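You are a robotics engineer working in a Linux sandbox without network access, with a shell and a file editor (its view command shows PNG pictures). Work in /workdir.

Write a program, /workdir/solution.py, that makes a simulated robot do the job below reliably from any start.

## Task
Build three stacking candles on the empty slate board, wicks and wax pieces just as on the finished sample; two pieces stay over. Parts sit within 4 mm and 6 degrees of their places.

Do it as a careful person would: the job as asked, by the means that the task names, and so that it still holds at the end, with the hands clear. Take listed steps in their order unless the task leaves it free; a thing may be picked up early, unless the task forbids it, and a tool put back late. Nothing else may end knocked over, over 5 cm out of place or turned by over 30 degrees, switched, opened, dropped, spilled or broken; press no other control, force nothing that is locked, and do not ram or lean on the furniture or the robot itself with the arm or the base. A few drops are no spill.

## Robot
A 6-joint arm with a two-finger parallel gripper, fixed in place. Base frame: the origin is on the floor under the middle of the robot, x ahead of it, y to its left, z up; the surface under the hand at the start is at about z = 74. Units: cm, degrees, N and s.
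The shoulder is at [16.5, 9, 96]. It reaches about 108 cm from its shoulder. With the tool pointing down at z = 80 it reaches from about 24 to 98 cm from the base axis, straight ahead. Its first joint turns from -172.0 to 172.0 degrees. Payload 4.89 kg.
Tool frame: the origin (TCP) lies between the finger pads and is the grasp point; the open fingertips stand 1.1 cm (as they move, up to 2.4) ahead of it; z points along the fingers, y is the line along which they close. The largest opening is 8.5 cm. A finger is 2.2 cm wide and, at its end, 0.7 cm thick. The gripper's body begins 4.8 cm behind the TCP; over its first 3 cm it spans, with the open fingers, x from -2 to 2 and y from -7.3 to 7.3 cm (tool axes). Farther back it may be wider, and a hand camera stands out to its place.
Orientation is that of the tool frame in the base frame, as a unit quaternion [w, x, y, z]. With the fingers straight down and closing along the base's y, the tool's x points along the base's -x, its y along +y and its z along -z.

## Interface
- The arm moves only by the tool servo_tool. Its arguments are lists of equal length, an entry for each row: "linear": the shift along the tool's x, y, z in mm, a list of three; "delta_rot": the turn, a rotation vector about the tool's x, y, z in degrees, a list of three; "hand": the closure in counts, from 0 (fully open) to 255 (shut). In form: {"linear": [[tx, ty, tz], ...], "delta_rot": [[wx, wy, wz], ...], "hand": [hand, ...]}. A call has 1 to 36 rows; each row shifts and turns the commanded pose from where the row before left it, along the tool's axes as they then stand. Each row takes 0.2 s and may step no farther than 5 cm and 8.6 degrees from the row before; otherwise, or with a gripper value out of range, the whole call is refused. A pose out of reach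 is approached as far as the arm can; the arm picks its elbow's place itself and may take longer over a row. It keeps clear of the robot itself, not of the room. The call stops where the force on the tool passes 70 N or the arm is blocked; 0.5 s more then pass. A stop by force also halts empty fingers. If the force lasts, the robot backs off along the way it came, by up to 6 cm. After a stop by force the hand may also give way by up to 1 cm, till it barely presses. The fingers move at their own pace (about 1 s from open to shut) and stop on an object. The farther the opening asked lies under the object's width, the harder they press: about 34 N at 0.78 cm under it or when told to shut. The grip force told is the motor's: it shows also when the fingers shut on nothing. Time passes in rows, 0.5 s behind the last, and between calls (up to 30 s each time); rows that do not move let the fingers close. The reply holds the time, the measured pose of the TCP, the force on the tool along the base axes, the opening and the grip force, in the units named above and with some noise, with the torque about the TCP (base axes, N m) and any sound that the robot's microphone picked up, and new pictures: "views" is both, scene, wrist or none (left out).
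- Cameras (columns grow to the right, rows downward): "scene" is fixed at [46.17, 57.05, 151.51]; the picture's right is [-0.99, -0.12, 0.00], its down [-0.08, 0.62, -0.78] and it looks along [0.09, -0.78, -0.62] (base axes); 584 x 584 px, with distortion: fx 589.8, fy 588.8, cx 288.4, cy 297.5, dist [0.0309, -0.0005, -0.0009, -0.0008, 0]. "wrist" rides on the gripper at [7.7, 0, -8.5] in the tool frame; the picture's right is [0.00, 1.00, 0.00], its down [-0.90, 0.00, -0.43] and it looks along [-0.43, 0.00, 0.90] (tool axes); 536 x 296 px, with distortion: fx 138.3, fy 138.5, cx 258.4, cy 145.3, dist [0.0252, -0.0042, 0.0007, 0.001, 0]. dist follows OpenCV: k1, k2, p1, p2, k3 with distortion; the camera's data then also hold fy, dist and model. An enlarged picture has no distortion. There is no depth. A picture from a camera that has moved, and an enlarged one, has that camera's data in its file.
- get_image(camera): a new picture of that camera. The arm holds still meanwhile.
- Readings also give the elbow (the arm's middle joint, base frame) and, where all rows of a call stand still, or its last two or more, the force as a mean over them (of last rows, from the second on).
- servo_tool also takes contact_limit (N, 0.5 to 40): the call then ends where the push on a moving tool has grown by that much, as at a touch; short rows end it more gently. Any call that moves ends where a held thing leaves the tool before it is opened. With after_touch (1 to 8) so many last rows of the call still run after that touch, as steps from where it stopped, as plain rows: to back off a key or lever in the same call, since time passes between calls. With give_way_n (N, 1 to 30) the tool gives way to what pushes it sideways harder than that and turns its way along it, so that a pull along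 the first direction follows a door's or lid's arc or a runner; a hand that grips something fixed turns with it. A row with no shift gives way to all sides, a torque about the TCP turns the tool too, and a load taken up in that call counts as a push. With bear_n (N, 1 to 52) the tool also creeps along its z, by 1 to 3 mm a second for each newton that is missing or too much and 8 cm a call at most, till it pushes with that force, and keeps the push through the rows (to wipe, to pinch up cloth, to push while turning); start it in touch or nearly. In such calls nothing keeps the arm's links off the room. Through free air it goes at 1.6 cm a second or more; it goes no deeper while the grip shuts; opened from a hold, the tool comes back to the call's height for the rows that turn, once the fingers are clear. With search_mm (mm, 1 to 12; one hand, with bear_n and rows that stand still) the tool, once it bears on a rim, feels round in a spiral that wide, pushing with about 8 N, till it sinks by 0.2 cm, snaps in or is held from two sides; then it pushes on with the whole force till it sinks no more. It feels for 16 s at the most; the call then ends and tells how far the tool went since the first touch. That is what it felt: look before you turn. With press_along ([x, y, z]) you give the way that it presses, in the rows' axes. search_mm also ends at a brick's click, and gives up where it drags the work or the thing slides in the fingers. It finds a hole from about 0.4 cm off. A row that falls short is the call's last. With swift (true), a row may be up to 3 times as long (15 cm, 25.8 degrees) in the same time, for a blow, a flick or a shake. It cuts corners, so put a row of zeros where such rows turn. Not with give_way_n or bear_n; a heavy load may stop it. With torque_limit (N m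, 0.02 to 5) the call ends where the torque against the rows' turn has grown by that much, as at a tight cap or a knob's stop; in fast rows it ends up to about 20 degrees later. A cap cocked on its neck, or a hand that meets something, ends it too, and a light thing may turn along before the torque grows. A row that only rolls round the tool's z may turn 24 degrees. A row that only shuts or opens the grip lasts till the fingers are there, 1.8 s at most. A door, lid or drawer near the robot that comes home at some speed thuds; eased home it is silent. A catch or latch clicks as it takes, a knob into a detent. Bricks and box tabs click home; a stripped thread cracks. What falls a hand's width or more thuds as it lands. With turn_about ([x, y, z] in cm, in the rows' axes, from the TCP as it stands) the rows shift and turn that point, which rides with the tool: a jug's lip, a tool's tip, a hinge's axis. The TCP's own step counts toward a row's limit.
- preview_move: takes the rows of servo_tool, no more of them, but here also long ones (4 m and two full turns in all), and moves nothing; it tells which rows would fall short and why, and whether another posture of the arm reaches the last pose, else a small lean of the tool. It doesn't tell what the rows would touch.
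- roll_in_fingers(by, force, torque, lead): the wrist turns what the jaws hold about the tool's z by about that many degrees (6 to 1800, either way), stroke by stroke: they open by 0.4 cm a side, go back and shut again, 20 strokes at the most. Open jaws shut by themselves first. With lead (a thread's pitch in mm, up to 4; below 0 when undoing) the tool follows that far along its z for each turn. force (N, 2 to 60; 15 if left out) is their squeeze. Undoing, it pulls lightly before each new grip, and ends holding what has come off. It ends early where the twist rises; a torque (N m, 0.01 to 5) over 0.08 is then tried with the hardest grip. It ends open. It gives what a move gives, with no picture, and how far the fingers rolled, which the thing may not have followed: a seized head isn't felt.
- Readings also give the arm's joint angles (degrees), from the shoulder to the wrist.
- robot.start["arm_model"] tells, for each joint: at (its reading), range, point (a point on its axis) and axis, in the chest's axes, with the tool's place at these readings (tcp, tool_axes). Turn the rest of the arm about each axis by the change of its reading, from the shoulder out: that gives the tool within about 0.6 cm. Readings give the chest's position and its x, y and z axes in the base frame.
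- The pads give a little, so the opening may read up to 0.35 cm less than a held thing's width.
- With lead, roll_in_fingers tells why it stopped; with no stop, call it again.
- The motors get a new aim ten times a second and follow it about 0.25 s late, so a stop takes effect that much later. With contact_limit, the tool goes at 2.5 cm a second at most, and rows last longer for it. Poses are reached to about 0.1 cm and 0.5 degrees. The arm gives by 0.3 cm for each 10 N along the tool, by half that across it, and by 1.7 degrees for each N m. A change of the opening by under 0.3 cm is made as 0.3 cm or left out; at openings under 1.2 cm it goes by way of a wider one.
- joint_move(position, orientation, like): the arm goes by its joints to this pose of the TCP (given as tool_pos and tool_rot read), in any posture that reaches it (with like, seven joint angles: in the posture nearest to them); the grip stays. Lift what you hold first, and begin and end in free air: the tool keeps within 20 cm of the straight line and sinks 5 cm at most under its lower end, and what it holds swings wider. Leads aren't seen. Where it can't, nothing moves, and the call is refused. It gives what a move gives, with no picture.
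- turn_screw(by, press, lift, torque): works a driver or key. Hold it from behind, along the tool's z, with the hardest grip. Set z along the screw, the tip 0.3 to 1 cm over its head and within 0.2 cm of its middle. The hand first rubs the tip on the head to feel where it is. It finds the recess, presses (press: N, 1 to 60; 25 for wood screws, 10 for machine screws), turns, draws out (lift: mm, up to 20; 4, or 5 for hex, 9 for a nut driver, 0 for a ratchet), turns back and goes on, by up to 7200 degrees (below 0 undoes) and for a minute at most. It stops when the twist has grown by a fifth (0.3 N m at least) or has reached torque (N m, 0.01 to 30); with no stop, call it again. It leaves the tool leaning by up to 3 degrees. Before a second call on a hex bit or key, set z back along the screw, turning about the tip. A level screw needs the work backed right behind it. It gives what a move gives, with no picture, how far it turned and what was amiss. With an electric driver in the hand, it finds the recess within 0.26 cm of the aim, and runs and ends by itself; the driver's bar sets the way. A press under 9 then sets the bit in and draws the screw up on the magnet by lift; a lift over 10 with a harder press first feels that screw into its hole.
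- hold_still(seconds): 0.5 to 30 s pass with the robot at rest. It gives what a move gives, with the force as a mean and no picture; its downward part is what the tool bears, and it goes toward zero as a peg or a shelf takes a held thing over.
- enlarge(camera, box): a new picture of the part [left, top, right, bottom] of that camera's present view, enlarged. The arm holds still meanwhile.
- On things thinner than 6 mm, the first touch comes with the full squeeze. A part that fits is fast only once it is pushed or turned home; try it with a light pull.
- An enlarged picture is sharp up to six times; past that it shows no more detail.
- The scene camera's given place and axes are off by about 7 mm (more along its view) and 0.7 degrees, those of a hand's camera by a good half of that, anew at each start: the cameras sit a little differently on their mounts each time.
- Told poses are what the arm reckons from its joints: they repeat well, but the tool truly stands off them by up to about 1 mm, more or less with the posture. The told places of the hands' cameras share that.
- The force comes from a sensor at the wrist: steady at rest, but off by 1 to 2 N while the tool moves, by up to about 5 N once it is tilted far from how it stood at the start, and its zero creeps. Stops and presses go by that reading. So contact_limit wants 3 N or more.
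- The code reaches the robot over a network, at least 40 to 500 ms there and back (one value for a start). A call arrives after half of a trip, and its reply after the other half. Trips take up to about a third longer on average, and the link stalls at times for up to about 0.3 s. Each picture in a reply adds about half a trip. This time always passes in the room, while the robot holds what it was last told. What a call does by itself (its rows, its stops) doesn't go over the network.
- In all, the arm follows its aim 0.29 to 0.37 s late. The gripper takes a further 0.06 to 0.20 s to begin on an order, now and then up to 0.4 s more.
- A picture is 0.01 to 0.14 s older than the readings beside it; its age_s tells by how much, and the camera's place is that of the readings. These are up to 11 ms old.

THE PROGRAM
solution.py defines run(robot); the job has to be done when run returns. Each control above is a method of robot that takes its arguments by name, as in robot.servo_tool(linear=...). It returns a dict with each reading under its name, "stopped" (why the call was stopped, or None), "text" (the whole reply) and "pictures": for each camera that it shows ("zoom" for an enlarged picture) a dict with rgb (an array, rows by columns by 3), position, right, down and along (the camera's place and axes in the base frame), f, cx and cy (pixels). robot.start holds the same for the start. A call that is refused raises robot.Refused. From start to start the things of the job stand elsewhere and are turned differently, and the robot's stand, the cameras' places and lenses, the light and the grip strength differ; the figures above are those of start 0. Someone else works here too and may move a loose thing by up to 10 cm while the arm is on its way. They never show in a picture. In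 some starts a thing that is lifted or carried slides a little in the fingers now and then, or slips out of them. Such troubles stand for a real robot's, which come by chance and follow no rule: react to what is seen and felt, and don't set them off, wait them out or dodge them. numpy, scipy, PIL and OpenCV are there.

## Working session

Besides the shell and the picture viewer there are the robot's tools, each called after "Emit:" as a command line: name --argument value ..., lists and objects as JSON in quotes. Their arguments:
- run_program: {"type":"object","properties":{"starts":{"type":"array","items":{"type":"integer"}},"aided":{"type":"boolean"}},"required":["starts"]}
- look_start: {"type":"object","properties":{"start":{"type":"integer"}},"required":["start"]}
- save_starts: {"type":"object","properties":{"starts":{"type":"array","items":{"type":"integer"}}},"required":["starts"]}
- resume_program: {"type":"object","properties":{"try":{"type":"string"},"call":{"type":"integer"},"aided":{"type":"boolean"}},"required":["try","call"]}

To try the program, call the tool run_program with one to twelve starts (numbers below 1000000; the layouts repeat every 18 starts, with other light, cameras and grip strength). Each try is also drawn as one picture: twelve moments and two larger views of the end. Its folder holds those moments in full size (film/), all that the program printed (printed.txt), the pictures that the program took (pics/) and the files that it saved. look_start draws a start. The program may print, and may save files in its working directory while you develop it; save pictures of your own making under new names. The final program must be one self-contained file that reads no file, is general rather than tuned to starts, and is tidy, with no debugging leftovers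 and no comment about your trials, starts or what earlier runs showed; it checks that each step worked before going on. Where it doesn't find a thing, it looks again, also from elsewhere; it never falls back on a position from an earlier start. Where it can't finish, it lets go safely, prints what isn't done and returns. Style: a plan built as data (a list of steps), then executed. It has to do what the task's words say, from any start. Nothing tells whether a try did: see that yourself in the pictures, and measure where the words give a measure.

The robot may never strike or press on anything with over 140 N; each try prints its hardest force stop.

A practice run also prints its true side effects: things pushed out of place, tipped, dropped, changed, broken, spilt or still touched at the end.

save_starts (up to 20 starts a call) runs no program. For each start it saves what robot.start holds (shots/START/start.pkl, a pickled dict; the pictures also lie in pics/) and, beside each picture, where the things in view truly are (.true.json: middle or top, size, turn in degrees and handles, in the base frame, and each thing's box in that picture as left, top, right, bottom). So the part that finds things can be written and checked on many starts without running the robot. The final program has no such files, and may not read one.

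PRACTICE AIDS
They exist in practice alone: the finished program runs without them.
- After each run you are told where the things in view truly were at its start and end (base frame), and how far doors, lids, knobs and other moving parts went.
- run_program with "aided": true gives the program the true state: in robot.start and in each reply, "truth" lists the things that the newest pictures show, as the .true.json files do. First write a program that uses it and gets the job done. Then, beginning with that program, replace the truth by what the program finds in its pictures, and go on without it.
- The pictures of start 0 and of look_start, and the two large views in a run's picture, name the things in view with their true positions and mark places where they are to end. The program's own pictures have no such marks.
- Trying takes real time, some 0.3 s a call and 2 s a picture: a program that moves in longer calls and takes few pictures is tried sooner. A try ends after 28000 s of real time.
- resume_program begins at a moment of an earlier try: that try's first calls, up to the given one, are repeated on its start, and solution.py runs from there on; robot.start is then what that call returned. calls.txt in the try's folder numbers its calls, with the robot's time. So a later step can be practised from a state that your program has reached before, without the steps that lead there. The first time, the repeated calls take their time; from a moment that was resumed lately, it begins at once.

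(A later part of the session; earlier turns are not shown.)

Emit:
run_program --starts '[20016,20021,20023,20025,20026,20027,20028,20029,20030,20031,20032,20033]'

```text
start 20016: the program ran to its end; ended at 1095 s after 646 calls; force stops 0; side effects: none; picture: runs/037_start20016/film.png
truly, at the start (base frame, cm): slate candle board middle [49.7, -37.0, 75.2], turned -135.0 degrees; short wooden wick middle [62.1, -23.0, 81.9], turned -135.0 degrees; blue wax disc middle [46.6, -58.1, 74.8], turned 48.0 degrees; cream wax cube middle [46.9, -24.2, 75.7], turned -67.0 degrees; red ribbed wax drum middle [65.2, -0.3, 75.4], turned -90.0 degrees; yellow wax cone middle [13.9, -51.8, 75.8], turned -16.0 degrees; long wooden wick middle [65.8, -26.0, 84.7], turned -135.0 degrees; green wax cube middle [58.7, -8.1, 75.7], turned 177.0 degrees; cream wax ball middle [22.0, -54.6, 75.9], turned -156.0 degrees; yellow ribbed wax drum middle [55.7, -45.9, 75.4], turned 55.0 degrees; blue wax cube middle [79.1, -4.4, 75.7], turned -138.0 degrees; pink wax ball middle [64.0, -38.1, 75.9], turned 101.0 degrees; medium wooden wick middle [58.6, -19.5, 83.2], turned -135.0 degrees; purple ribbed wax drum middle [30.5, -42.5, 75.4], turned 4.0 degrees; yellow wax disc middle [91.0, -13.3, 74.8], turned -7.0 degrees; green wax ball middle [78.7, -20.4, 75.9], turned 77.0 degrees
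truly, at the end (base frame, cm): slate candle board middle [49.7, -37.0, 75.2], turned -135.0 degrees; short wooden wick middle [56.4, -30.2, 81.9], turned -136.0 degrees; blue wax disc middle [56.3, -30.1, 77.2], turned 49.0 degrees; cream wax cube middle [56.5, -30.2, 79.7], turned 0.0 degrees; red ribbed wax drum middle [56.4, -30.2, 82.8], turned -105.0 degrees; yellow wax cone middle [56.4, -30.2, 86.0], turned 14.0 degrees; long wooden wick middle [49.7, -36.9, 84.8], turned -135.0 degrees; green wax cube middle [49.6, -36.9, 78.1], turned -180.0 degrees; cream wax ball middle [49.7, -37.0, 81.7], turned -156.0 degrees; yellow ribbed wax drum middle [49.6, -36.8, 85.0], turned 45.0 degrees; blue wax cube middle [49.7, -36.9, 88.1], turned 180.0 degrees; pink wax ball middle [49.8, -36.9, 91.7], turned 101.0 degrees; medium wooden wick middle [42.9, -43.7, 83.2], turned -135.0 degrees; purple ribbed wax drum middle [42.9, -43.7, 77.8], turned 15.0 degrees; yellow wax disc middle [42.9, -43.6, 80.0], turned 8.0 degrees; green wax ball middle [42.9, -43.6, 82.7], turned 77.0 degrees
The three candles are built.

start 20021: the program ran to its end; ended at 1054 s after 625 calls; force stops 0; side effects: none; picture: runs/037_start20021/film.png
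truly, at the start (base frame, cm): slate candle board middle [56.0, -61.4, 75.2], turned 45.0 degrees; short wooden wick middle [66.2, -40.9, 81.9], turned -127.0 degrees; blue wax disc middle [37.6, -61.6, 74.8], turned -35.0 degrees; cream wax cube middle [75.0, -50.3, 75.7], turned -19.0 degrees; red ribbed wax drum middle [93.0, -34.1, 75.4], turned -73.0 degrees; yellow wax cone middle [14.8, -78.0, 75.8], turned -118.0 degrees; long wooden wick middle [70.2, -43.4, 84.7], turned -127.0 degrees; green wax cube middle [85.1, -37.7, 75.7], turned 101.0 degrees; cream wax ball middle [24.4, -71.8, 75.9], turned -140.0 degrees; yellow ribbed wax drum middle [51.6, -36.5, 75.4], turned 64.0 degrees; blue wax cube middle [74.0, -19.9, 75.7], turned 177.0 degrees; pink wax ball middle [79.7, -43.8, 75.9], turned 47.0 degrees; medium wooden wick middle [62.2, -37.9, 83.2], turned -127.0 degrees; purple ribbed wax drum middle [18.9, -65.9, 75.4], turned 63.0 degrees; yellow wax disc middle [82.4, -24.3, 74.8], turned -164.0 degrees; green wax ball middle [65.6, -24.3, 75.9], turned -131.0 degrees
truly, at the end (base frame, cm): slate candle board middle [55.0, -60.3, 75.2], turned 45.0 degrees; short wooden wick middle [48.3, -67.1, 81.9], turned -127.0 degrees; blue wax disc middle [48.3, -67.0, 77.2], turned -34.0 degrees; cream wax cube middle [48.3, -67.1, 79.7], turned 0.0 degrees; red ribbed wax drum middle [48.4, -67.1, 82.8], turned -74.0 degrees; yellow wax cone middle [48.4, -67.0, 86.0], turned -119.0 degrees; long wooden wick middle [55.0, -60.3, 84.8], turned -127.0 degrees; green wax cube middle [55.0, -60.3, 78.1], turned 91.0 degrees; cream wax ball middle [55.1, -60.4, 81.7], turned -140.0 degrees; yellow ribbed wax drum middle [55.1, -60.4, 85.0], turned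 46.0 degrees; blue wax cube middle [55.0, -60.3, 88.1], turned -180.0 degrees; pink wax ball middle [55.0, -60.4, 91.7], turned 48.0 degrees; medium wooden wick middle [61.7, -53.6, 83.3], turned -127.0 degrees; purple ribbed wax drum middle [61.8, -53.6, 77.8], turned 45.0 degrees; yellow wax disc middle [61.8, -53.5, 80.0], turned -180.0 degrees; green wax ball middle [61.7, -53.6, 82.7], turned -130.0 degrees
The three candles are built.

start 20023: the program ran to its end; ended at 1282 s after 647 calls; force stops 0; side effects: none; picture: runs/037_start20023/film.png
truly, at the start (base frame, cm): slate candle board middle [49.7, -37.0, 75.2], turned -135.0 degrees; short wooden wick middle [67.3, -26.0, 81.9], turned -133.0 degrees; blue wax disc middle [52.9, -51.2, 74.8], turned -173.0 degrees; cream wax cube middle [81.4, -0.8, 75.7], turned -45.0 degrees; red ribbed wax drum middle [54.4, -18.3, 75.4], turned 7.0 degrees; yellow wax cone middle [47.8, -24.8, 75.8], turned -50.0 degrees; long wooden wick middle [71.1, -28.9, 84.7], turned -133.0 degrees; green wax cube middle [74.4, 7.7, 75.7], turned -97.0 degrees; cream wax ball middle [34.8, -50.5, 75.9], turned -133.0 degrees; yellow ribbed wax drum middle [29.5, -37.1, 75.4], turned -179.0 degrees; blue wax cube middle [83.0, -21.1, 75.7], turned -135.0 degrees; pink wax ball middle [42.2, -21.1, 75.9], turned 128.0 degrees; medium wooden wick middle [63.7, -22.6, 83.2], turned -133.0 degrees; purple ribbed wax drum middle [8.4, -60.8, 75.4], turned 71.0 degrees; yellow wax disc middle [72.4, -4.7, 74.8], turned 43.0 degrees; green wax ball middle [76.4, -17.9, 75.9], turned -164.0 degrees
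truly, at the end (base frame, cm): slate candle board middle [49.7, -37.0, 75.2], turned -135.0 degrees; short wooden wick middle [56.4, -30.3, 81.9], turned -131.0 degrees; blue wax disc middle [56.3, -30.2, 77.2], turned -158.0 degrees; cream wax cube middle [56.4, -30.2, 79.7], turned -90.0 degrees; red ribbed wax drum middle [56.4, -30.2, 82.8], turned -15.0 degrees; yellow wax cone middle [56.4, -30.3, 86.0], turned -80.0 degrees; long wooden wick middle [49.7, -36.9, 84.8], turned -127.0 degrees; green wax cube middle [49.7, -37.0, 78.1], turned -90.0 degrees; cream wax ball middle [49.7, -36.9, 81.7], turned -127.0 degrees; yellow ribbed wax drum middle [49.7, -36.8, 85.0], turned 164.0 degrees; blue wax cube middle [49.7, -37.0, 88.1], turned -90.0 degrees; pink wax ball middle [49.7, -37.0, 91.7], turned 148.0 degrees; medium wooden wick middle [43.0, -43.7, 83.3], turned -130.0 degrees; purple ribbed wax drum middle [43.0, -43.7, 77.8], turned 135.0 degrees; yellow wax disc middle [42.9, -43.6, 80.0], turned 43.0 degrees; green wax ball middle [43.0, -43.6, 82.7], turned -159.0 degrees
The three candles are built.

start 20025: the program ran to its end; ended at 956 s after 615 calls; force stops 0; side effects: none; picture: runs/037_start20025/film.png
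truly, at the start (base frame, cm): slate candle board middle [56.8, -50.3, 75.2], turned 39.0 degrees; short wooden wick middle [67.0, -31.3, 81.9], turned -131.0 degrees; blue wax disc middle [33.8, -56.2, 74.8], turned 82.0 degrees; cream wax cube middle [53.0, -25.4, 75.7], turned 94.0 degrees; red ribbed wax drum middle [50.9, -34.3, 75.4], turned 145.0 degrees; yellow wax cone middle [21.2, -55.2, 75.8], turned -117.0 degrees; long wooden wick middle [70.8, -34.1, 84.7], turned -131.0 degrees; green wax cube middle [76.0, -40.5, 75.7], turned -70.0 degrees; cream wax ball middle [25.5, -73.0, 75.9], turned 38.0 degrees; yellow ribbed wax drum middle [29.4, -43.9, 75.4], turned -61.0 degrees; blue wax cube middle [92.4, -16.9, 75.7], turned 170.0 degrees; pink wax ball middle [65.3, -18.2, 75.9], turned -82.0 degrees; medium wooden wick middle [63.2, -28.1, 83.2], turned -131.0 degrees; purple ribbed wax drum middle [29.6, -63.3, 75.4], turned 26.0 degrees; yellow wax disc middle [81.2, -21.3, 74.8], turned -108.0 degrees; green wax ball middle [74.5, -10.9, 75.9], turned -121.0 degrees
truly, at the end (base frame, cm): slate candle board middle [56.8, -50.3, 75.2], turned 39.0 degrees; blue wax disc middle [49.4, -56.3, 77.2], turned 76.0 degrees; cream wax cube middle [49.5, -56.3, 79.7], turned 84.0 degrees; red ribbed wax drum middle [49.5, -56.3, 82.8], turned 160.0 degrees; yellow wax cone middle [49.4, -56.4, 86.0], turned -123.0 degrees; green wax cube middle [56.7, -50.4, 78.1], turned -96.0 degrees; cream wax ball middle [56.8, -50.4, 81.7], turned 47.0 degrees; yellow ribbed wax drum middle [56.8, -50.3, 85.0], turned -81.0 degrees; blue wax cube middle [56.8, -50.4, 88.1], turned 174.0 degrees; pink wax ball middle [56.8, -50.4, 91.7], turned -88.0 degrees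; medium wooden wick middle [64.1, -44.3, 83.2], turned -136.0 degrees; purple ribbed wax drum middle [64.1, -44.3, 77.8], turned 9.0 degrees; yellow wax disc middle [64.1, -44.3, 80.0], turned -129.0 degrees; green wax ball middle [64.1, -44.3, 82.7], turned -126.0 degrees; cream wax hexagon middle [64.1, -44.3, 85.7], turned 40.0 degrees; red wax cone middle [64.1, -44.3, 88.6], turned -69.0 degrees
The three candles are built.

start 20026: the program ran to its end; ended at 1286 s after 665 calls; force stops 0; side effects: none; picture: runs/037_start20026/film.png
truly, at the start (base frame, cm): slate candle board middle [61.2, -49.2, 75.2], turned -134.0 degrees; short wooden wick middle [77.5, -37.1, 81.9], turned -136.0 degrees; blue wax disc middle [26.0, -80.8, 74.8], turned -132.0 degrees; cream wax cube middle [76.6, -13.1, 75.7], turned 37.0 degrees; red ribbed wax drum middle [75.7, -55.9, 75.4], turned 148.0 degrees; yellow wax cone middle [39.3, -66.9, 75.8], turned 35.0 degrees; long wooden wick middle [81.1, -40.2, 84.7], turned -136.0 degrees; green wax cube middle [95.6, -23.0, 75.7], turned -127.0 degrees; cream wax ball middle [35.9, -74.6, 75.9], turned -9.0 degrees; yellow ribbed wax drum middle [43.2, -58.5, 75.4], turned 77.0 degrees; blue wax cube middle [88.6, -6.3, 75.7], turned 113.0 degrees; pink wax ball middle [61.5, -26.3, 75.9], turned -179.0 degrees; medium wooden wick middle [74.1, -33.6, 83.2], turned -136.0 degrees; purple ribbed wax drum middle [66.0, -65.6, 75.4], turned 164.0 degrees; yellow wax disc middle [94.3, -35.7, 74.8], turned 161.0 degrees; green wax ball middle [70.2, -27.7, 75.9], turned -138.0 degrees
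truly, at the end (base frame, cm): slate candle board middle [61.2, -49.2, 75.2], turned -134.0 degrees; short wooden wick middle [67.8, -42.3, 82.0], turned -137.0 degrees; blue wax disc middle [67.8, -42.3, 77.2], turned -131.0 degrees; cream wax cube middle [67.8, -42.4, 79.7], turned 1.0 degrees; red ribbed wax drum middle [67.9, -42.4, 82.8], turned 136.0 degrees; yellow wax cone middle [67.9, -42.4, 86.0], turned 36.0 degrees; long wooden wick middle [61.2, -49.2, 84.8], turned -135.0 degrees; green wax cube middle [61.2, -49.1, 78.1], turned -89.0 degrees; cream wax ball middle [61.2, -49.2, 81.7], turned 7.0 degrees; yellow ribbed wax drum middle [61.1, -49.1, 85.0], turned 46.0 degrees; blue wax cube middle [61.2, -49.2, 88.1], turned 91.0 degrees; pink wax ball middle [61.2, -49.2, 91.7], turned -178.0 degrees; medium wooden wick middle [54.6, -55.9, 83.2], turned -134.0 degrees; purple ribbed wax drum middle [54.7, -56.0, 77.8], turned 135.0 degrees; yellow wax disc middle [54.5, -55.9, 80.0], turned 162.0 degrees; green wax ball middle [54.5, -55.9, 82.7], turned -137.0 degrees
Trouble with 'put the cube, piece 2, on candle 1': the piece is not where it was.
The three candles are built.

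start 20027: the program ran to its end; ended at 1304 s after 675 calls; force stops 0; side effects: none; picture: runs/037_start20027/film.png
truly, at the start (base frame, cm): slate candle board middle [61.4, -58.3, 75.2], turned 51.0 degrees; short wooden wick middle [68.0, -36.3, 81.9], turned -129.0 degrees; blue wax disc middle [46.5, -52.8, 74.8], turned 22.0 degrees; cream wax cube middle [55.5, -30.2, 75.7], turned 43.0 degrees; red ribbed wax drum middle [84.8, -7.8, 75.4], turned 79.0 degrees; yellow wax cone middle [18.6, -76.3, 75.8], turned 153.0 degrees; long wooden wick middle [71.9, -39.0, 84.7], turned -129.0 degrees; green wax cube middle [87.1, -33.8, 75.7], turned 59.0 degrees; cream wax ball middle [29.4, -72.5, 75.9], turned -68.0 degrees; yellow ribbed wax drum middle [39.3, -48.1, 75.4], turned 159.0 degrees; blue wax cube middle [69.3, -17.9, 75.7], turned 171.0 degrees; pink wax ball middle [56.8, -44.0, 75.9], turned -127.0 degrees; medium wooden wick middle [64.1, -33.2, 83.2], turned -129.0 degrees; purple ribbed wax drum middle [25.7, -65.6, 75.4], turned 92.0 degrees; yellow wax disc middle [81.1, -21.1, 74.8], turned 65.0 degrees; green wax ball middle [64.0, -22.9, 75.9], turned -132.0 degrees
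truly, at the end (base frame, cm): slate candle board middle [59.3, -56.6, 75.2], turned 52.0 degrees; blue wax disc middle [53.4, -64.0, 77.2], turned 29.0 degrees; cream wax cube middle [53.4, -64.1, 79.7], turned 6.0 degrees; red ribbed wax drum middle [53.5, -64.1, 82.8], turned 112.0 degrees; yellow wax cone middle [53.4, -64.0, 86.0], turned 159.0 degrees; green wax cube middle [59.3, -56.6, 78.1], turned 97.0 degrees; cream wax ball middle [59.3, -56.7, 81.7], turned -61.0 degrees; yellow ribbed wax drum middle [59.4, -56.6, 85.0], turned 172.0 degrees; blue wax cube middle [59.3, -56.7, 88.1], turned -173.0 degrees; pink wax ball middle [59.4, -56.6, 91.7], turned -120.0 degrees; medium wooden wick middle [65.2, -49.2, 83.2], turned -123.0 degrees; purple ribbed wax drum middle [65.2, -49.3, 77.8], turned 81.0 degrees; yellow wax disc middle [65.1, -49.1, 80.0], turned 72.0 degrees; green wax ball middle [65.1, -49.2, 82.7], turned -125.0 degrees; cream wax hexagon middle [65.2, -49.2, 85.7], turned 52.0 degrees; red wax cone middle [65.2, -49.1, 88.6], turned -31.0 degrees
Trouble with 'put the cube, piece 1, on candle 2': the piece has slid in the fingers.
The three candles are built.

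start 20028: the program ran to its end; ended at 1158 s after 622 calls; force stops 0; side effects: none; picture: runs/037_start20028/film.png
truly, at the start (base frame, cm): slate candle board middle [58.6, -33.8, 75.2], turned -134.0 degrees; short wooden wick middle [74.8, -19.0, 81.9], turned -129.0 degrees; blue wax disc middle [35.9, -39.4, 74.8], turned 112.0 degrees; cream wax cube middle [62.6, -11.3, 75.7], turned -82.0 degrees; red ribbed wax drum middle [89.8, -23.1, 75.4], turned -138.0 degrees; yellow wax cone middle [29.3, -47.9, 75.8], turned -155.0 degrees; long wooden wick middle [78.8, -21.7, 84.7], turned -129.0 degrees; green wax cube middle [81.5, 6.0, 75.7], turned -5.0 degrees; cream wax ball middle [26.3, -71.7, 75.9], turned -120.0 degrees; yellow ribbed wax drum middle [67.9, -40.8, 75.4], turned 93.0 degrees; blue wax cube middle [93.0, 0.1, 75.7], turned 148.0 degrees; pink wax ball middle [57.3, -18.5, 75.9], turned 149.0 degrees; medium wooden wick middle [71.0, -15.9, 83.2], turned -129.0 degrees; purple ribbed wax drum middle [33.6, -57.1, 75.4], turned 124.0 degrees; yellow wax disc middle [94.9, -15.9, 74.8], turned 116.0 degrees; green wax ball middle [69.1, -6.1, 75.9], turned -63.0 degrees
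truly, at the end (base frame, cm): slate candle board middle [58.6, -33.8, 75.2], turned -134.0 degrees; blue wax disc middle [65.2, -27.0, 77.2], turned 113.0 degrees; cream wax cube middle [65.2, -27.0, 79.7], turned -89.0 degrees; red ribbed wax drum middle [65.2, -27.0, 82.8], turned -134.0 degrees; yellow wax cone middle [65.3, -27.0, 86.0], turned -153.0 degrees; green wax cube middle [58.6, -33.8, 78.1], turned 1.0 degrees; cream wax ball middle [58.6, -33.8, 81.7], turned -134.0 degrees; yellow ribbed wax drum middle [58.5, -33.8, 85.0], turned 74.0 degrees; blue wax cube middle [58.6, -33.9, 88.1], turned -179.0 degrees; pink wax ball middle [58.6, -33.9, 91.7], turned 165.0 degrees; medium wooden wick middle [51.9, -40.5, 83.2], turned -128.0 degrees; purple ribbed wax drum middle [51.8, -40.5, 77.8], turned 136.0 degrees; yellow wax disc middle [51.9, -40.5, 80.0], turned 133.0 degrees; green wax ball middle [51.8, -40.5, 82.7], turned -62.0 degrees; cream wax hexagon middle [51.9, -40.6, 85.7], turned 106.0 degrees; red wax cone middle [51.9, -40.6, 88.6], turned -94.0 degrees
The three candles are built.

start 20029: the program ran to its end; ended at 1118 s after 667 calls; force stops 0; side effects: none; picture: runs/037_start20029/film.png
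truly, at the start (base frame, cm): slate candle board middle [61.8, -43.8, 75.2], turned -135.0 degrees; short wooden wick middle [79.1, -29.4, 81.9], turned -141.0 degrees; blue wax disc middle [28.9, -58.0, 74.8], turned 126.0 degrees; cream wax cube middle [65.1, -21.7, 75.7], turned 109.0 degrees; red ribbed wax drum middle [79.4, -46.0, 75.4], turned -78.0 degrees; yellow wax cone middle [27.5, -69.6, 75.8], turned -169.0 degrees; long wooden wick middle [82.4, -32.8, 84.7], turned -141.0 degrees; green wax cube middle [73.5, -16.4, 75.7], turned 77.0 degrees; cream wax ball middle [69.8, -54.2, 75.9], turned -131.0 degrees; yellow ribbed wax drum middle [48.6, -41.3, 75.4], turned 38.0 degrees; blue wax cube middle [100.9, -10.7, 75.7], turned -32.0 degrees; pink wax ball middle [60.3, -28.0, 75.9], turned -65.0 degrees; medium wooden wick middle [76.0, -25.5, 83.2], turned -141.0 degrees; purple ribbed wax drum middle [40.3, -59.0, 75.4], turned -105.0 degrees; yellow wax disc middle [102.5, -20.8, 74.8], turned 18.0 degrees; green wax ball middle [86.8, -11.1, 75.9], turned -85.0 degrees
truly, at the end (base frame, cm): slate candle board middle [61.8, -43.8, 75.2], turned -135.0 degrees; short wooden wick middle [68.4, -36.9, 82.0], turned -139.0 degrees; blue wax disc middle [68.4, -36.9, 77.2], turned 126.0 degrees; cream wax cube middle [68.4, -36.9, 79.7], turned -180.0 degrees; red ribbed wax drum middle [68.4, -36.9, 82.8], turned -74.0 degrees; yellow wax cone middle [68.4, -37.0, 86.0], turned -169.0 degrees; long wooden wick middle [61.8, -43.7, 84.8], turned -142.0 degrees; green wax cube middle [61.7, -43.8, 78.1], turned 90.0 degrees; cream wax ball middle [61.8, -43.7, 81.7], turned -149.0 degrees; yellow ribbed wax drum middle [61.7, -43.6, 85.0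], turned 75.0 degrees; blue wax cube middle [61.7, -43.7, 88.1], turned -90.0 degrees; pink wax ball middle [61.7, -43.7, 91.7], turned -64.0 degrees; medium wooden wick middle [55.0, -50.5, 83.3], turned -146.0 degrees; purple ribbed wax drum middle [55.1, -50.5, 77.8], turned -75.0 degrees; yellow wax disc middle [55.0, -50.4, 80.0], turned 42.0 degrees; green wax ball middle [55.1, -50.4, 82.7], turned -85.0 degrees
Trouble with 'move a ball aside': the piece is not where it was.
The three candles are built.

start 20030: the program ran to its end; ended at 1208 s after 633 calls; force stops 0; side effects: none; picture: runs/037_start20030/film.png
truly, at the start (base frame, cm): slate candle board middle [58.3, -55.2, 75.2], turned -138.0 degrees; short wooden wick middle [77.2, -43.1, 81.9], turned -150.0 degrees; blue wax disc middle [39.2, -68.5, 74.8], turned -152.0 degrees; cream wax cube middle [72.9, -59.8, 75.7], turned -60.0 degrees; red ribbed wax drum middle [84.8, -36.6, 75.4], turned 99.0 degrees; yellow wax cone middle [59.7, -70.9, 75.8], turned -8.0 degrees; long wooden wick middle [80.0, -47.0, 84.7], turned -150.0 degrees; green wax cube middle [84.9, -18.5, 75.7], turned -62.0 degrees; cream wax ball middle [25.2, -83.2, 75.9], turned -133.0 degrees; yellow ribbed wax drum middle [33.8, -77.5, 75.4], turned -127.0 degrees; blue wax cube middle [57.8, -38.0, 75.7], turned -52.0 degrees; pink wax ball middle [77.0, -21.9, 75.9], turned -32.0 degrees; medium wooden wick middle [74.7, -38.8, 83.2], turned -150.0 degrees; purple ribbed wax drum middle [25.6, -70.6, 75.4], turned -3.0 degrees; yellow wax disc middle [99.3, -32.1, 74.8], turned 149.0 degrees; green wax ball middle [67.8, -28.2, 75.9], turned -136.0 degrees
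truly, at the end (base frame, cm): slate candle board middle [58.3, -55.2, 75.2], turned -138.0 degrees; short wooden wick middle [65.3, -48.8, 81.9], turned -149.0 degrees; blue wax disc middle [65.2, -48.7, 77.2], turned -153.0 degrees; cream wax cube middle [65.3, -48.8, 79.7], turned -93.0 degrees; red ribbed wax drum middle [65.3, -48.8, 82.8], turned 73.0 degrees; yellow wax cone middle [65.3, -48.7, 86.0], turned -40.0 degrees; long wooden wick middle [58.2, -55.1, 84.8], turned -152.0 degrees; green wax cube middle [58.2, -55.1, 78.1], turned -93.0 degrees; cream wax ball middle [58.3, -55.2, 81.7], turned -135.0 degrees; yellow ribbed wax drum middle [58.3, -55.1, 85.0], turned -138.0 degrees; blue wax cube middle [58.2, -55.2, 88.1], turned -93.0 degrees; pink wax ball middle [58.3, -55.2, 91.7], turned -35.0 degrees; medium wooden wick middle [51.1, -61.5, 83.3], turned -154.0 degrees; purple ribbed wax drum middle [51.1, -61.5, 77.8], turned 12.0 degrees; yellow wax disc middle [51.1, -61.4, 80.0], turned 146.0 degrees; green wax ball middle [51.2, -61.5, 82.7], turned -139.0 degrees
The three candles are built.

start 20031: the program ran to its end; ended at 1186 s after 633 calls; force stops 0; side effects: none; picture: runs/037_start20031/film.png
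truly, at the start (base frame, cm): slate candle board middle [63.9, -45.3, 75.2], turned -136.0 degrees; short wooden wick middle [79.0, -31.4, 81.9], turned -142.0 degrees; blue wax disc middle [43.8, -48.0, 74.8], turned -179.0 degrees; cream wax cube middle [79.8, -45.4, 75.7], turned -97.0 degrees; red ribbed wax drum middle [87.5, -26.0, 75.4], turned 176.0 degrees; yellow wax cone middle [40.9, -63.7, 75.8], turned -105.0 degrees; long wooden wick middle [82.2, -34.8, 84.7], turned -142.0 degrees; green wax cube middle [83.8, -7.7, 75.7], turned -57.0 degrees; cream wax ball middle [36.0, -70.7, 75.9], turned -42.0 degrees; yellow ribbed wax drum middle [46.9, -36.0, 75.4], turned 44.0 degrees; blue wax cube middle [92.4, -13.2, 75.7], turned 133.0 degrees; pink wax ball middle [67.0, -24.2, 75.9], turned 158.0 degrees; medium wooden wick middle [75.9, -27.5, 83.2], turned -142.0 degrees; purple ribbed wax drum middle [30.0, -62.4, 75.4], turned -148.0 degrees; yellow wax disc middle [94.0, -32.0, 74.8], turned 62.0 degrees; green wax ball middle [62.4, -19.2, 75.9], turned 129.0 degrees
truly, at the end (base frame, cm): slate candle board middle [63.9, -45.3, 75.2], turned -136.0 degrees; blue wax disc middle [70.6, -38.6, 77.2], turned -179.0 degrees; cream wax cube middle [70.7, -38.7, 79.7], turned -91.0 degrees; red ribbed wax drum middle [70.7, -38.6, 82.8], turned 164.0 degrees; yellow wax cone middle [70.7, -38.7, 86.0], turned -105.0 degrees; green wax cube middle [63.9, -45.3, 78.1], turned -91.0 degrees; cream wax ball middle [63.9, -45.3, 81.7], turned -43.0 degrees; yellow ribbed wax drum middle [63.8, -45.2, 85.0], turned 15.0 degrees; blue wax cube middle [63.9, -45.2, 88.1], turned 89.0 degrees; pink wax ball middle [63.9, -45.3, 91.7], turned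 156.0 degrees; medium wooden wick middle [57.1, -51.9, 83.2], turned -143.0 degrees; yellow wax disc middle [57.1, -51.9, 80.0], turned 74.0 degrees; green wax ball middle [57.0, -51.8, 82.7], turned 128.0 degrees; cream wax hexagon middle [57.0, -51.8, 85.7], turned -76.0 degrees; red wax cone middle [57.0, -51.8, 88.6], turned -165.0 degrees; blue wax ball middle [54.3, -34.5, 75.9], turned -135.0 degrees
The three candles are built.

start 20032: the program ran to its end; ended at 1234 s after 613 calls; force stops 0; side effects: none; picture: runs/037_start20032/film.png
truly, at the start (base frame, cm): slate candle board middle [70.4, -50.5, 75.2], turned 38.0 degrees; short wooden wick middle [80.9, -30.9, 81.9], turned -132.0 degrees; blue wax disc middle [51.8, -49.2, 74.8], turned 62.0 degrees; cream wax cube middle [66.0, -21.4, 75.7], turned -98.0 degrees; red ribbed wax drum middle [93.1, -31.7, 75.4], turned -125.0 degrees; yellow wax cone middle [33.0, -54.7, 75.8], turned -106.0 degrees; long wooden wick middle [84.7, -33.7, 84.7], turned -132.0 degrees; green wax cube middle [59.5, -26.9, 75.7], turned -162.0 degrees; cream wax ball middle [25.0, -64.0, 75.9], turned -129.0 degrees; yellow ribbed wax drum middle [47.9, -38.9, 75.4], turned -117.0 degrees; blue wax cube middle [87.4, -3.9, 75.7], turned 129.0 degrees; pink wax ball middle [56.5, -42.5, 75.9], turned -176.0 degrees; medium wooden wick middle [77.2, -27.6, 83.2], turned -132.0 degrees; purple ribbed wax drum middle [47.5, -58.4, 75.4], turned -130.0 degrees; yellow wax disc middle [94.3, -21.9, 74.8], turned -113.0 degrees; green wax ball middle [80.3, -9.5, 75.9], turned 45.0 degrees
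truly, at the end (base frame, cm): slate candle board middle [68.7, -48.5, 75.2], turned 38.0 degrees; blue wax disc middle [61.3, -54.3, 77.2], turned 25.0 degrees; cream wax cube middle [61.3, -54.3, 79.7], turned -97.0 degrees; red ribbed wax drum middle [61.3, -54.4, 82.8], turned -142.0 degrees; yellow wax cone middle [61.3, -54.3, 86.0], turned -113.0 degrees; green wax cube middle [68.8, -48.5, 78.1], turned 173.0 degrees; cream wax ball middle [68.8, -48.5, 81.7], turned -136.0 degrees; yellow ribbed wax drum middle [68.8, -48.5, 85.0], turned -112.0 degrees; blue wax cube middle [68.8, -48.6, 88.1], turned 83.0 degrees; pink wax ball middle [68.8, -48.5, 91.7], turned -168.0 degrees; medium wooden wick middle [76.2, -42.6, 83.2], turned -137.0 degrees; yellow wax disc middle [76.2, -42.6, 80.0], turned -119.0 degrees; green wax ball middle [76.2, -42.7, 82.7], turned 38.0 degrees; cream wax hexagon middle [76.2, -42.7, 85.7], turned -22.0 degrees; red wax cone middle [76.2, -42.6, 88.6], turned -49.0 degrees; blue wax ball middle [54.3, -34.5, 75.9], turned -135.0 degrees
The three candles are built.

start 20033: the program ran to its end; ended at 1067 s after 677 calls; force stops 0; side effects: none; picture: runs/037_start20033/film.png
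truly, at the start (base frame, cm): slate candle board middle [68.3, -39.9, 75.2], turned -136.0 degrees; short wooden wick middle [81.1, -24.0, 81.9], turned -134.0 degrees; blue wax disc middle [50.4, -51.9, 74.8], turned -137.0 degrees; cream wax cube middle [79.2, -46.2, 75.7], turned -94.0 degrees; red ribbed wax drum middle [89.1, -32.7, 75.4], turned -139.0 degrees; yellow wax cone middle [27.1, -68.9, 75.8], turned 57.0 degrees; long wooden wick middle [84.7, -27.0, 84.7], turned -134.0 degrees; green wax cube middle [92.4, -3.5, 75.7], turned 53.0 degrees; cream wax ball middle [34.5, -54.6, 75.9], turned -29.0 degrees; yellow ribbed wax drum middle [39.0, -46.0, 75.4], turned 135.0 degrees; blue wax cube middle [101.7, -6.7, 75.7], turned -90.0 degrees; pink wax ball middle [69.3, -23.1, 75.9], turned -114.0 degrees; medium wooden wick middle [77.5, -20.6, 83.2], turned -134.0 degrees; purple ribbed wax drum middle [23.8, -60.5, 75.4], turned 156.0 degrees; yellow wax disc middle [96.7, -18.2, 74.8], turned 81.0 degrees; green wax ball middle [79.8, -8.2, 75.9], turned -97.0 degrees
truly, at the end (base frame, cm): slate candle board middle [68.3, -39.9, 75.2], turned -136.0 degrees; blue wax disc middle [75.0, -33.2, 77.2], turned -122.0 degrees; cream wax cube middle [75.1, -33.2, 79.7], turned -91.0 degrees; red ribbed wax drum middle [75.2, -33.2, 82.8], turned -166.0 degrees; yellow wax cone middle [75.0, -33.2, 86.0], turned 57.0 degrees; green wax cube middle [68.3, -39.8, 78.1], turned 89.0 degrees; cream wax ball middle [68.3, -39.8, 81.7], turned -30.0 degrees; yellow ribbed wax drum middle [68.3, -39.9, 85.0], turned 104.0 degrees; blue wax cube middle [68.3, -39.8, 88.1], turned -91.0 degrees; pink wax ball middle [68.3, -39.8, 91.7], turned -115.0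 degrees; medium wooden wick middle [61.5, -46.5, 83.2], turned -133.0 degrees; purple ribbed wax drum middle [61.5, -46.5, 77.8], turned 164.0 degrees; yellow wax disc middle [61.4, -46.5, 80.0], turned 95.0 degrees; green wax ball middle [61.5, -46.5, 82.7], turned -97.0 degrees; cream wax hexagon middle [61.4, -46.5, 85.7], turned -74.0 degrees; red wax cone middle [61.5, -46.5, 88.6], turned 145.0 degrees
Trouble with 'put the cube, piece 2, on candle 1': the piece does not go over the tip of the wick.
The three candles are built.
```

```bash
cd /workdir && python - <<'EOF' | python w/check.py
N=dict(B='slate candle board',s='short wooden wick',l='long wooden wick',m='medium wooden wick',bd='blue wax disc',cc='cream wax cube',rd='red ribbed wax drum',yc='yellow wax cone',gc='green wax cube',cb='cream wax ball',yd='yellow ribbed wax drum',bc='blue wax cube',pb='pink wax ball',pd='purple ribbed wax drum',ydi='yellow wax disc',gb='green wax ball',ch='cream wax hexagon',rc='red wax cone')
D='''20016|B 49.7 -37.0 75.2 -135|s 56.4 -30.2 81.9 -136|bd 56.3 -30.1 77.2 49|cc 56.5 -30.2 79.7 0|rd 56.4 -30.2 82.8 -105|yc 56.4 -30.2 86.0 14|l 49.7 -36.9 84.8 -135|gc 49.6 -36.9 78.1 -180|cb 49.7 -37.0 81.7 -156|yd 49.6 -36.8 85.0 45|bc 49.7 -36.9 88.1 180|pb 49.8 -36.9 91.7 101|m 42.9 -43.7 83.2 -135|pd 42.9 -43.7 77.8 15|ydi 42.9 -43.6 80.0 8|gb 42.9 -43.6 82.7 77
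20021|B 55.0 -60.3 75.2 45|s 48.3 -67.1 81.9 -127|bd 48.3 -67.0 77.2 -34|cc 48.3 -67.1 79.7 0|rd 48.4 -67.1 82.8 -74|yc 48.4 -67.0 86.0 -119|l 55.0 -60.3 84.8 -127|gc 55.0 -60.3 78.1 91|cb 55.1 -60.4 81.7 -140|yd 55.1 -60.4 85.0 46|bc 55.0 -60.3 88.1 -180|pb 55.0 -60.4 91.7 48|m 61.7 -53.6 83.3 -127|pd 61.8 -53.6 77.8 45|ydi 61.8 -53.5 80.0 -180|gb 61.7 -53.6 82.7 -130
20023|B 49.7 -37.0 75.2 -135|s 56.4 -30.3 81.9 -131|bd 56.3 -30.2 77.2 -158|cc 56.4 -30.2 79.7 -90|rd 56.4 -30.2 82.8 -15|yc 56.4 -30.3 86.0 -80|l 49.7 -36.9 84.8 -127|gc 49.7 -37.0 78.1 -90|cb 49.7 -36.9 81.7 -127|yd 49.7 -36.8 85.0 164|bc 49.7 -37.0 88.1 -90|pb 49.7 -37.0 91.7 148|m 43.0 -43.7 83.3 -130|pd 43.0 -43.7 77.8 135|ydi 42.9 -43.6 80.0 43|gb 43.0 -43.6 82.7 -159
20025|B 56.8 -50.3 75.2 39|bd 49.4 -56.3 77.2 76|cc 49.5 -56.3 79.7 84|rd 49.5 -56.3 82.8 160|yc 49.4 -56.4 86.0 -123|gc 56.7 -50.4 78.1 -96|cb 56.8 -50.4 81.7 47|yd 56.8 -50.3 85.0 -81|bc 56.8 -50.4 88.1 174|pb 56.8 -50.4 91.7 -88|m 64.1 -44.3 83.2 -136|pd 64.1 -44.3 77.8 9|ydi 64.1 -44.3 80.0 -129|gb 64.1 -44.3 82.7 -126|ch 64.1 -44.3 85.7 40|rc 64.1 -44.3 88.6 -69
20026|B 61.2 -49.2 75.2 -134|s 67.8 -42.3 82.0 -137|bd 67.8 -42.3 77.2 -131|cc 67.8 -42.4 79.7 1|rd 67.9 -42.4 82.8 136|yc 67.9 -42.4 86.0 36|l 61.2 -49.2 84.8 -135|gc 61.2 -49.1 78.1 -89|cb 61.2 -49.2 81.7 7|yd 61.1 -49.1 85.0 46|bc 61.2 -49.2 88.1 91|pb 61.2 -49.2 91.7 -178|m 54.6 -55.9 83.2 -134|pd 54.7 -56.0 77.8 135|ydi 54.5 -55.9 80.0 162|gb 54.5 -55.9 82.7 -137
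20027|B 59.3 -56.6 75.2 52|bd 53.4 -64.0 77.2 29|cc 53.4 -64.1 79.7 6|rd 53.5 -64.1 82.8 112|yc 53.4 -64.0 86.0 159|gc 59.3 -56.6 78.1 97|cb 59.3 -56.7 81.7 -61|yd 59.4 -56.6 85.0 172|bc 59.3 -56.7 88.1 -173|pb 59.4 -56.6 91.7 -120|m 65.2 -49.2 83.2 -123|pd 65.2 -49.3 77.8 81|ydi 65.1 -49.1 80.0 72|gb 65.1 -49.2 82.7 -125|ch 65.2 -49.2 85.7 52|rc 65.2 -49.1 88.6 -31
20028|B 58.6 -33.8 75.2 -134|bd 65.2 -27.0 77.2 113|cc 65.2 -27.0 79.7 -89|rd 65.2 -27.0 82.8 -134|yc 65.3 -27.0 86.0 -153|gc 58.6 -33.8 78.1 1|cb 58.6 -33.8 81.7 -134|yd 58.5 -33.8 85.0 74|bc 58.6 -33.9 88.1 -179|pb 58.6 -33.9 91.7 165|m 51.9 -40.5 83.2 -128|pd 51.8 -40.5 77.8 136|ydi 51.9 -40.5 80.0 133|gb 51.8 -40.5 82.7 -62|ch 51.9 -40.6 85.7 106|rc 51.9 -40.6 88.6 -94
20029|B 61.8 -43.8 75.2 -135|s 68.4 -36.9 82.0 -139|bd 68.4 -36.9 77.2 126|cc 68.4 -36.9 79.7 -180|rd 68.4 -36.9 82.8 -74|yc 68.4 -37.0 86.0 -169|l 61.8 -43.7 84.8 -142|gc 61.7 -43.8 78.1 90|cb 61.8 -43.7 81.7 -149|yd 61.7 -43.6 85.0 75|bc 61.7 -43.7 88.1 -90|pb 61.7 -43.7 91.7 -64|m 55.0 -50.5 83.3 -146|pd 55.1 -50.5 77.8 -75|ydi 55.0 -50.4 80.0 42|gb 55.1 -50.4 82.7 -85
20030|B 58.3 -55.2 75.2 -138|s 65.3 -48.8 81.9 -149|bd 65.2 -48.7 77.2 -153|cc 65.3 -48.8 79.7 -93|rd 65.3 -48.8 82.8 73|yc 65.3 -48.7 86.0 -40|l 58.2 -55.1 84.8 -152|gc 58.2 -55.1 78.1 -93|cb 58.3 -55.2 81.7 -135|yd 58.3 -55.1 85.0 -138|bc 58.2 -55.2 88.1 -93|pb 58.3 -55.2 91.7 -35|m 51.1 -61.5 83.3 -154|pd 51.1 -61.5 77.8 12|ydi 51.1 -61.4 80.0 146|gb 51.2 -61.5 82.7 -139
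20031|B 63.9 -45.3 75.2 -136|bd 70.6 -38.6 77.2 -179|cc 70.7 -38.7 79.7 -91|rd 70.7 -38.6 82.8 164|yc 70.7 -38.7 86.0 -105|gc 63.9 -45.3 78.1 -91|cb 63.9 -45.3 81.7 -43|yd 63.8 -45.2 85.0 15|bc 63.9 -45.2 88.1 89|pb 63.9 -45.3 91.7 156|m 57.1 -51.9 83.2 -143|ydi 57.1 -51.9 80.0 74|gb 57.0 -51.8 82.7 128|ch 57.0 -51.8 85.7 -76|rc 57.0 -51.8 88.6 -165
20032|B 68.7 -48.5 75.2 38|bd 61.3 -54.3 77.2 25|cc 61.3 -54.3 79.7 -97|rd 61.3 -54.4 82.8 -142|yc 61.3 -54.3 86.0 -113|gc 68.8 -48.5 78.1 173|cb 68.8 -48.5 81.7 -136|yd 68.8 -48.5 85.0 -112|bc 68.8 -48.6 88.1 83|pb 68.8 -48.5 91.7 -168|m 76.2 -42.6 83.2 -137|ydi 76.2 -42.6 80.0 -119|gb 76.2 -42.7 82.7 38|ch 76.2 -42.7 85.7 -22|rc 76.2 -42.6 88.6 -49
20033|B 68.3 -39.9 75.2 -136|bd 75.0 -33.2 77.2 -122|cc 75.1 -33.2 79.7 -91|rd 75.2 -33.2 82.8 -166|yc 75.0 -33.2 86.0 57|gc 68.3 -39.8 78.1 89|cb 68.3 -39.8 81.7 -30|yd 68.3 -39.9 85.0 104|bc 68.3 -39.8 88.1 -91|pb 68.3 -39.8 91.7 -115|m 61.5 -46.5 83.2 -133|pd 61.5 -46.5 77.8 164|ydi 61.4 -46.5 80.0 95|gb 61.5 -46.5 82.7 -97|ch 61.4 -46.5 85.7 -74|rc 61.5 -46.5 88.6 145'''
for l in D.split('\n'):
    s,*T=l.split('|'); print(s+':','; '.join('%s middle [%s, %s, %s], turned %s degrees'%(N[t.split()[0]],*t.split()[1:]) for t in T))
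EOF
python - <<'EOF'
import cv2,glob,numpy as np
ims=[]
for d in sorted(glob.glob('/workdir/runs/037_*')):
    fs=sorted(glob.glob(d+'/pics/*_zoom.png'),key=lambda f:int(f.split('/')[-1].split('_')[0]))
    i=cv2.resize(cv2.imread(fs[-2])[::-1,::-1].copy(),(420,230)); cv2.putText(i,d[-5:],(5,20),0,.7,(255,255,255),2); ims.append(i)
cv2.imwrite('/workdir/w/a.png',np.vstack([np.hstack(ims[k:k+3]) for k in range(0,12,3)]))
EOF
md5sum solution.py runs/037_start20033/solution.py; grep -n "#" solution.py | grep -i "start \|trial\|try \|run [0-9]\|debug"
```

```text
20016 OK  worst 0.22 cm (yellow ribbed wax drum), 0 deg (yellow ribbed wax drum) | unlisted: ['cream wax hexagon', 'red wax cone']
20021 OK  worst 0.14 cm (red ribbed wax drum), 1 deg (yellow ribbed wax drum) | unlisted: ['cream wax hexagon', 'red wax cone']
20023 OK  worst 0.20 cm (yellow ribbed wax drum), 1 deg (yellow ribbed wax drum) | unlisted: ['cream wax hexagon', 'red wax cone']
20025 OK  worst 0.14 cm (green wax cube), 1 deg (red ribbed wax drum) | unlisted: ['short wooden wick', 'long wooden wick']
20026 OK  worst 0.17 cm (yellow wax disc), 1 deg (purple ribbed wax drum) | unlisted: ['cream wax hexagon', 'red wax cone']
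20027 OK  worst 0.19 cm (purple ribbed wax drum), 1 deg (purple ribbed wax drum) | unlisted: ['short wooden wick', 'long wooden wick']
20028 OK  worst 0.24 cm (purple ribbed wax drum), 2 deg (yellow ribbed wax drum) | unlisted: ['short wooden wick', 'long wooden wick']
20029 OK  worst 0.24 cm (short wooden wick), 1 deg (red ribbed wax drum) | unlisted: ['cream wax hexagon', 'red wax cone']
20030 OK  worst 0.21 cm (blue wax disc), 1 deg (red ribbed wax drum) | unlisted: ['cream wax hexagon', 'red wax cone']
20031 OK  worst 0.17 cm (blue wax disc), 1 deg (yellow ribbed wax drum) | unlisted: ['short wooden wick', 'long wooden wick', 'purple ribbed wax drum']
20032 OK  worst 0.14 cm (blue wax cube), 0 deg (yellow ribbed wax drum) | unlisted: ['short wooden wick', 'long wooden wick', 'purple ribbed wax drum']
20033 OK  worst 0.17 cm (yellow wax cone), 2 deg (cream wax hexagon) | unlisted: ['short wooden wick', 'long wooden wick']
cb80dc6f588699a46e77d569393e978c  solution.py
cb80dc6f588699a46e77d569393e978c  runs/037_start20033/solution.py
```

View /workdir/w/a.png

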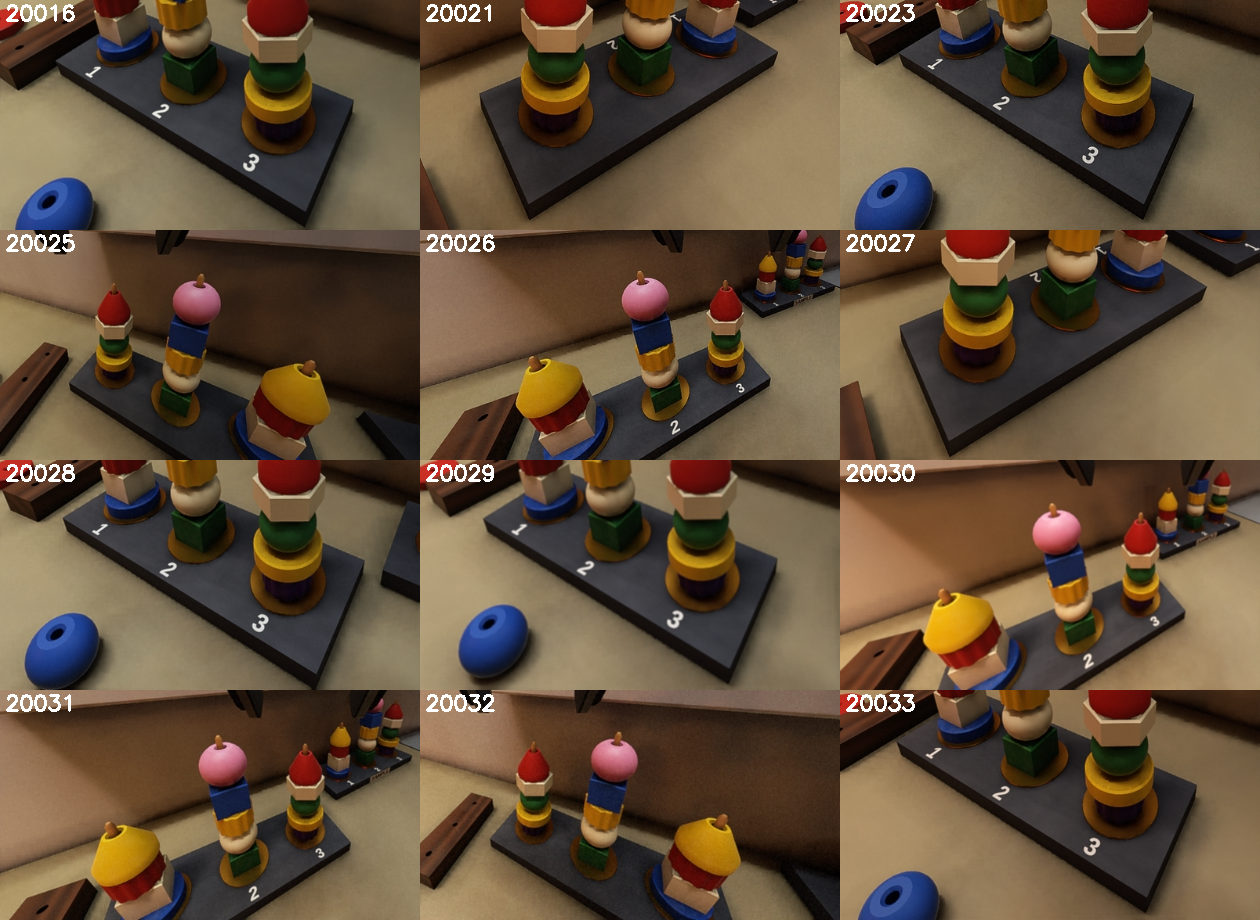

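```bash
cd /workdir && md5sum solution.py w/final_037.py && python3 -c "import ast;ast.parse(open('solution.py').read());print('parses')" && wc -l solution.py && grep -nE "open\(|truth|pickle|imwrite|np\.load|np\.save" solution.py | head
```

```text
cb80dc6f588699a46e77d569393e978c  solution.py
cb80dc6f588699a46e77d569393e978c  w/final_037.py
parses
2176 solution.py
```

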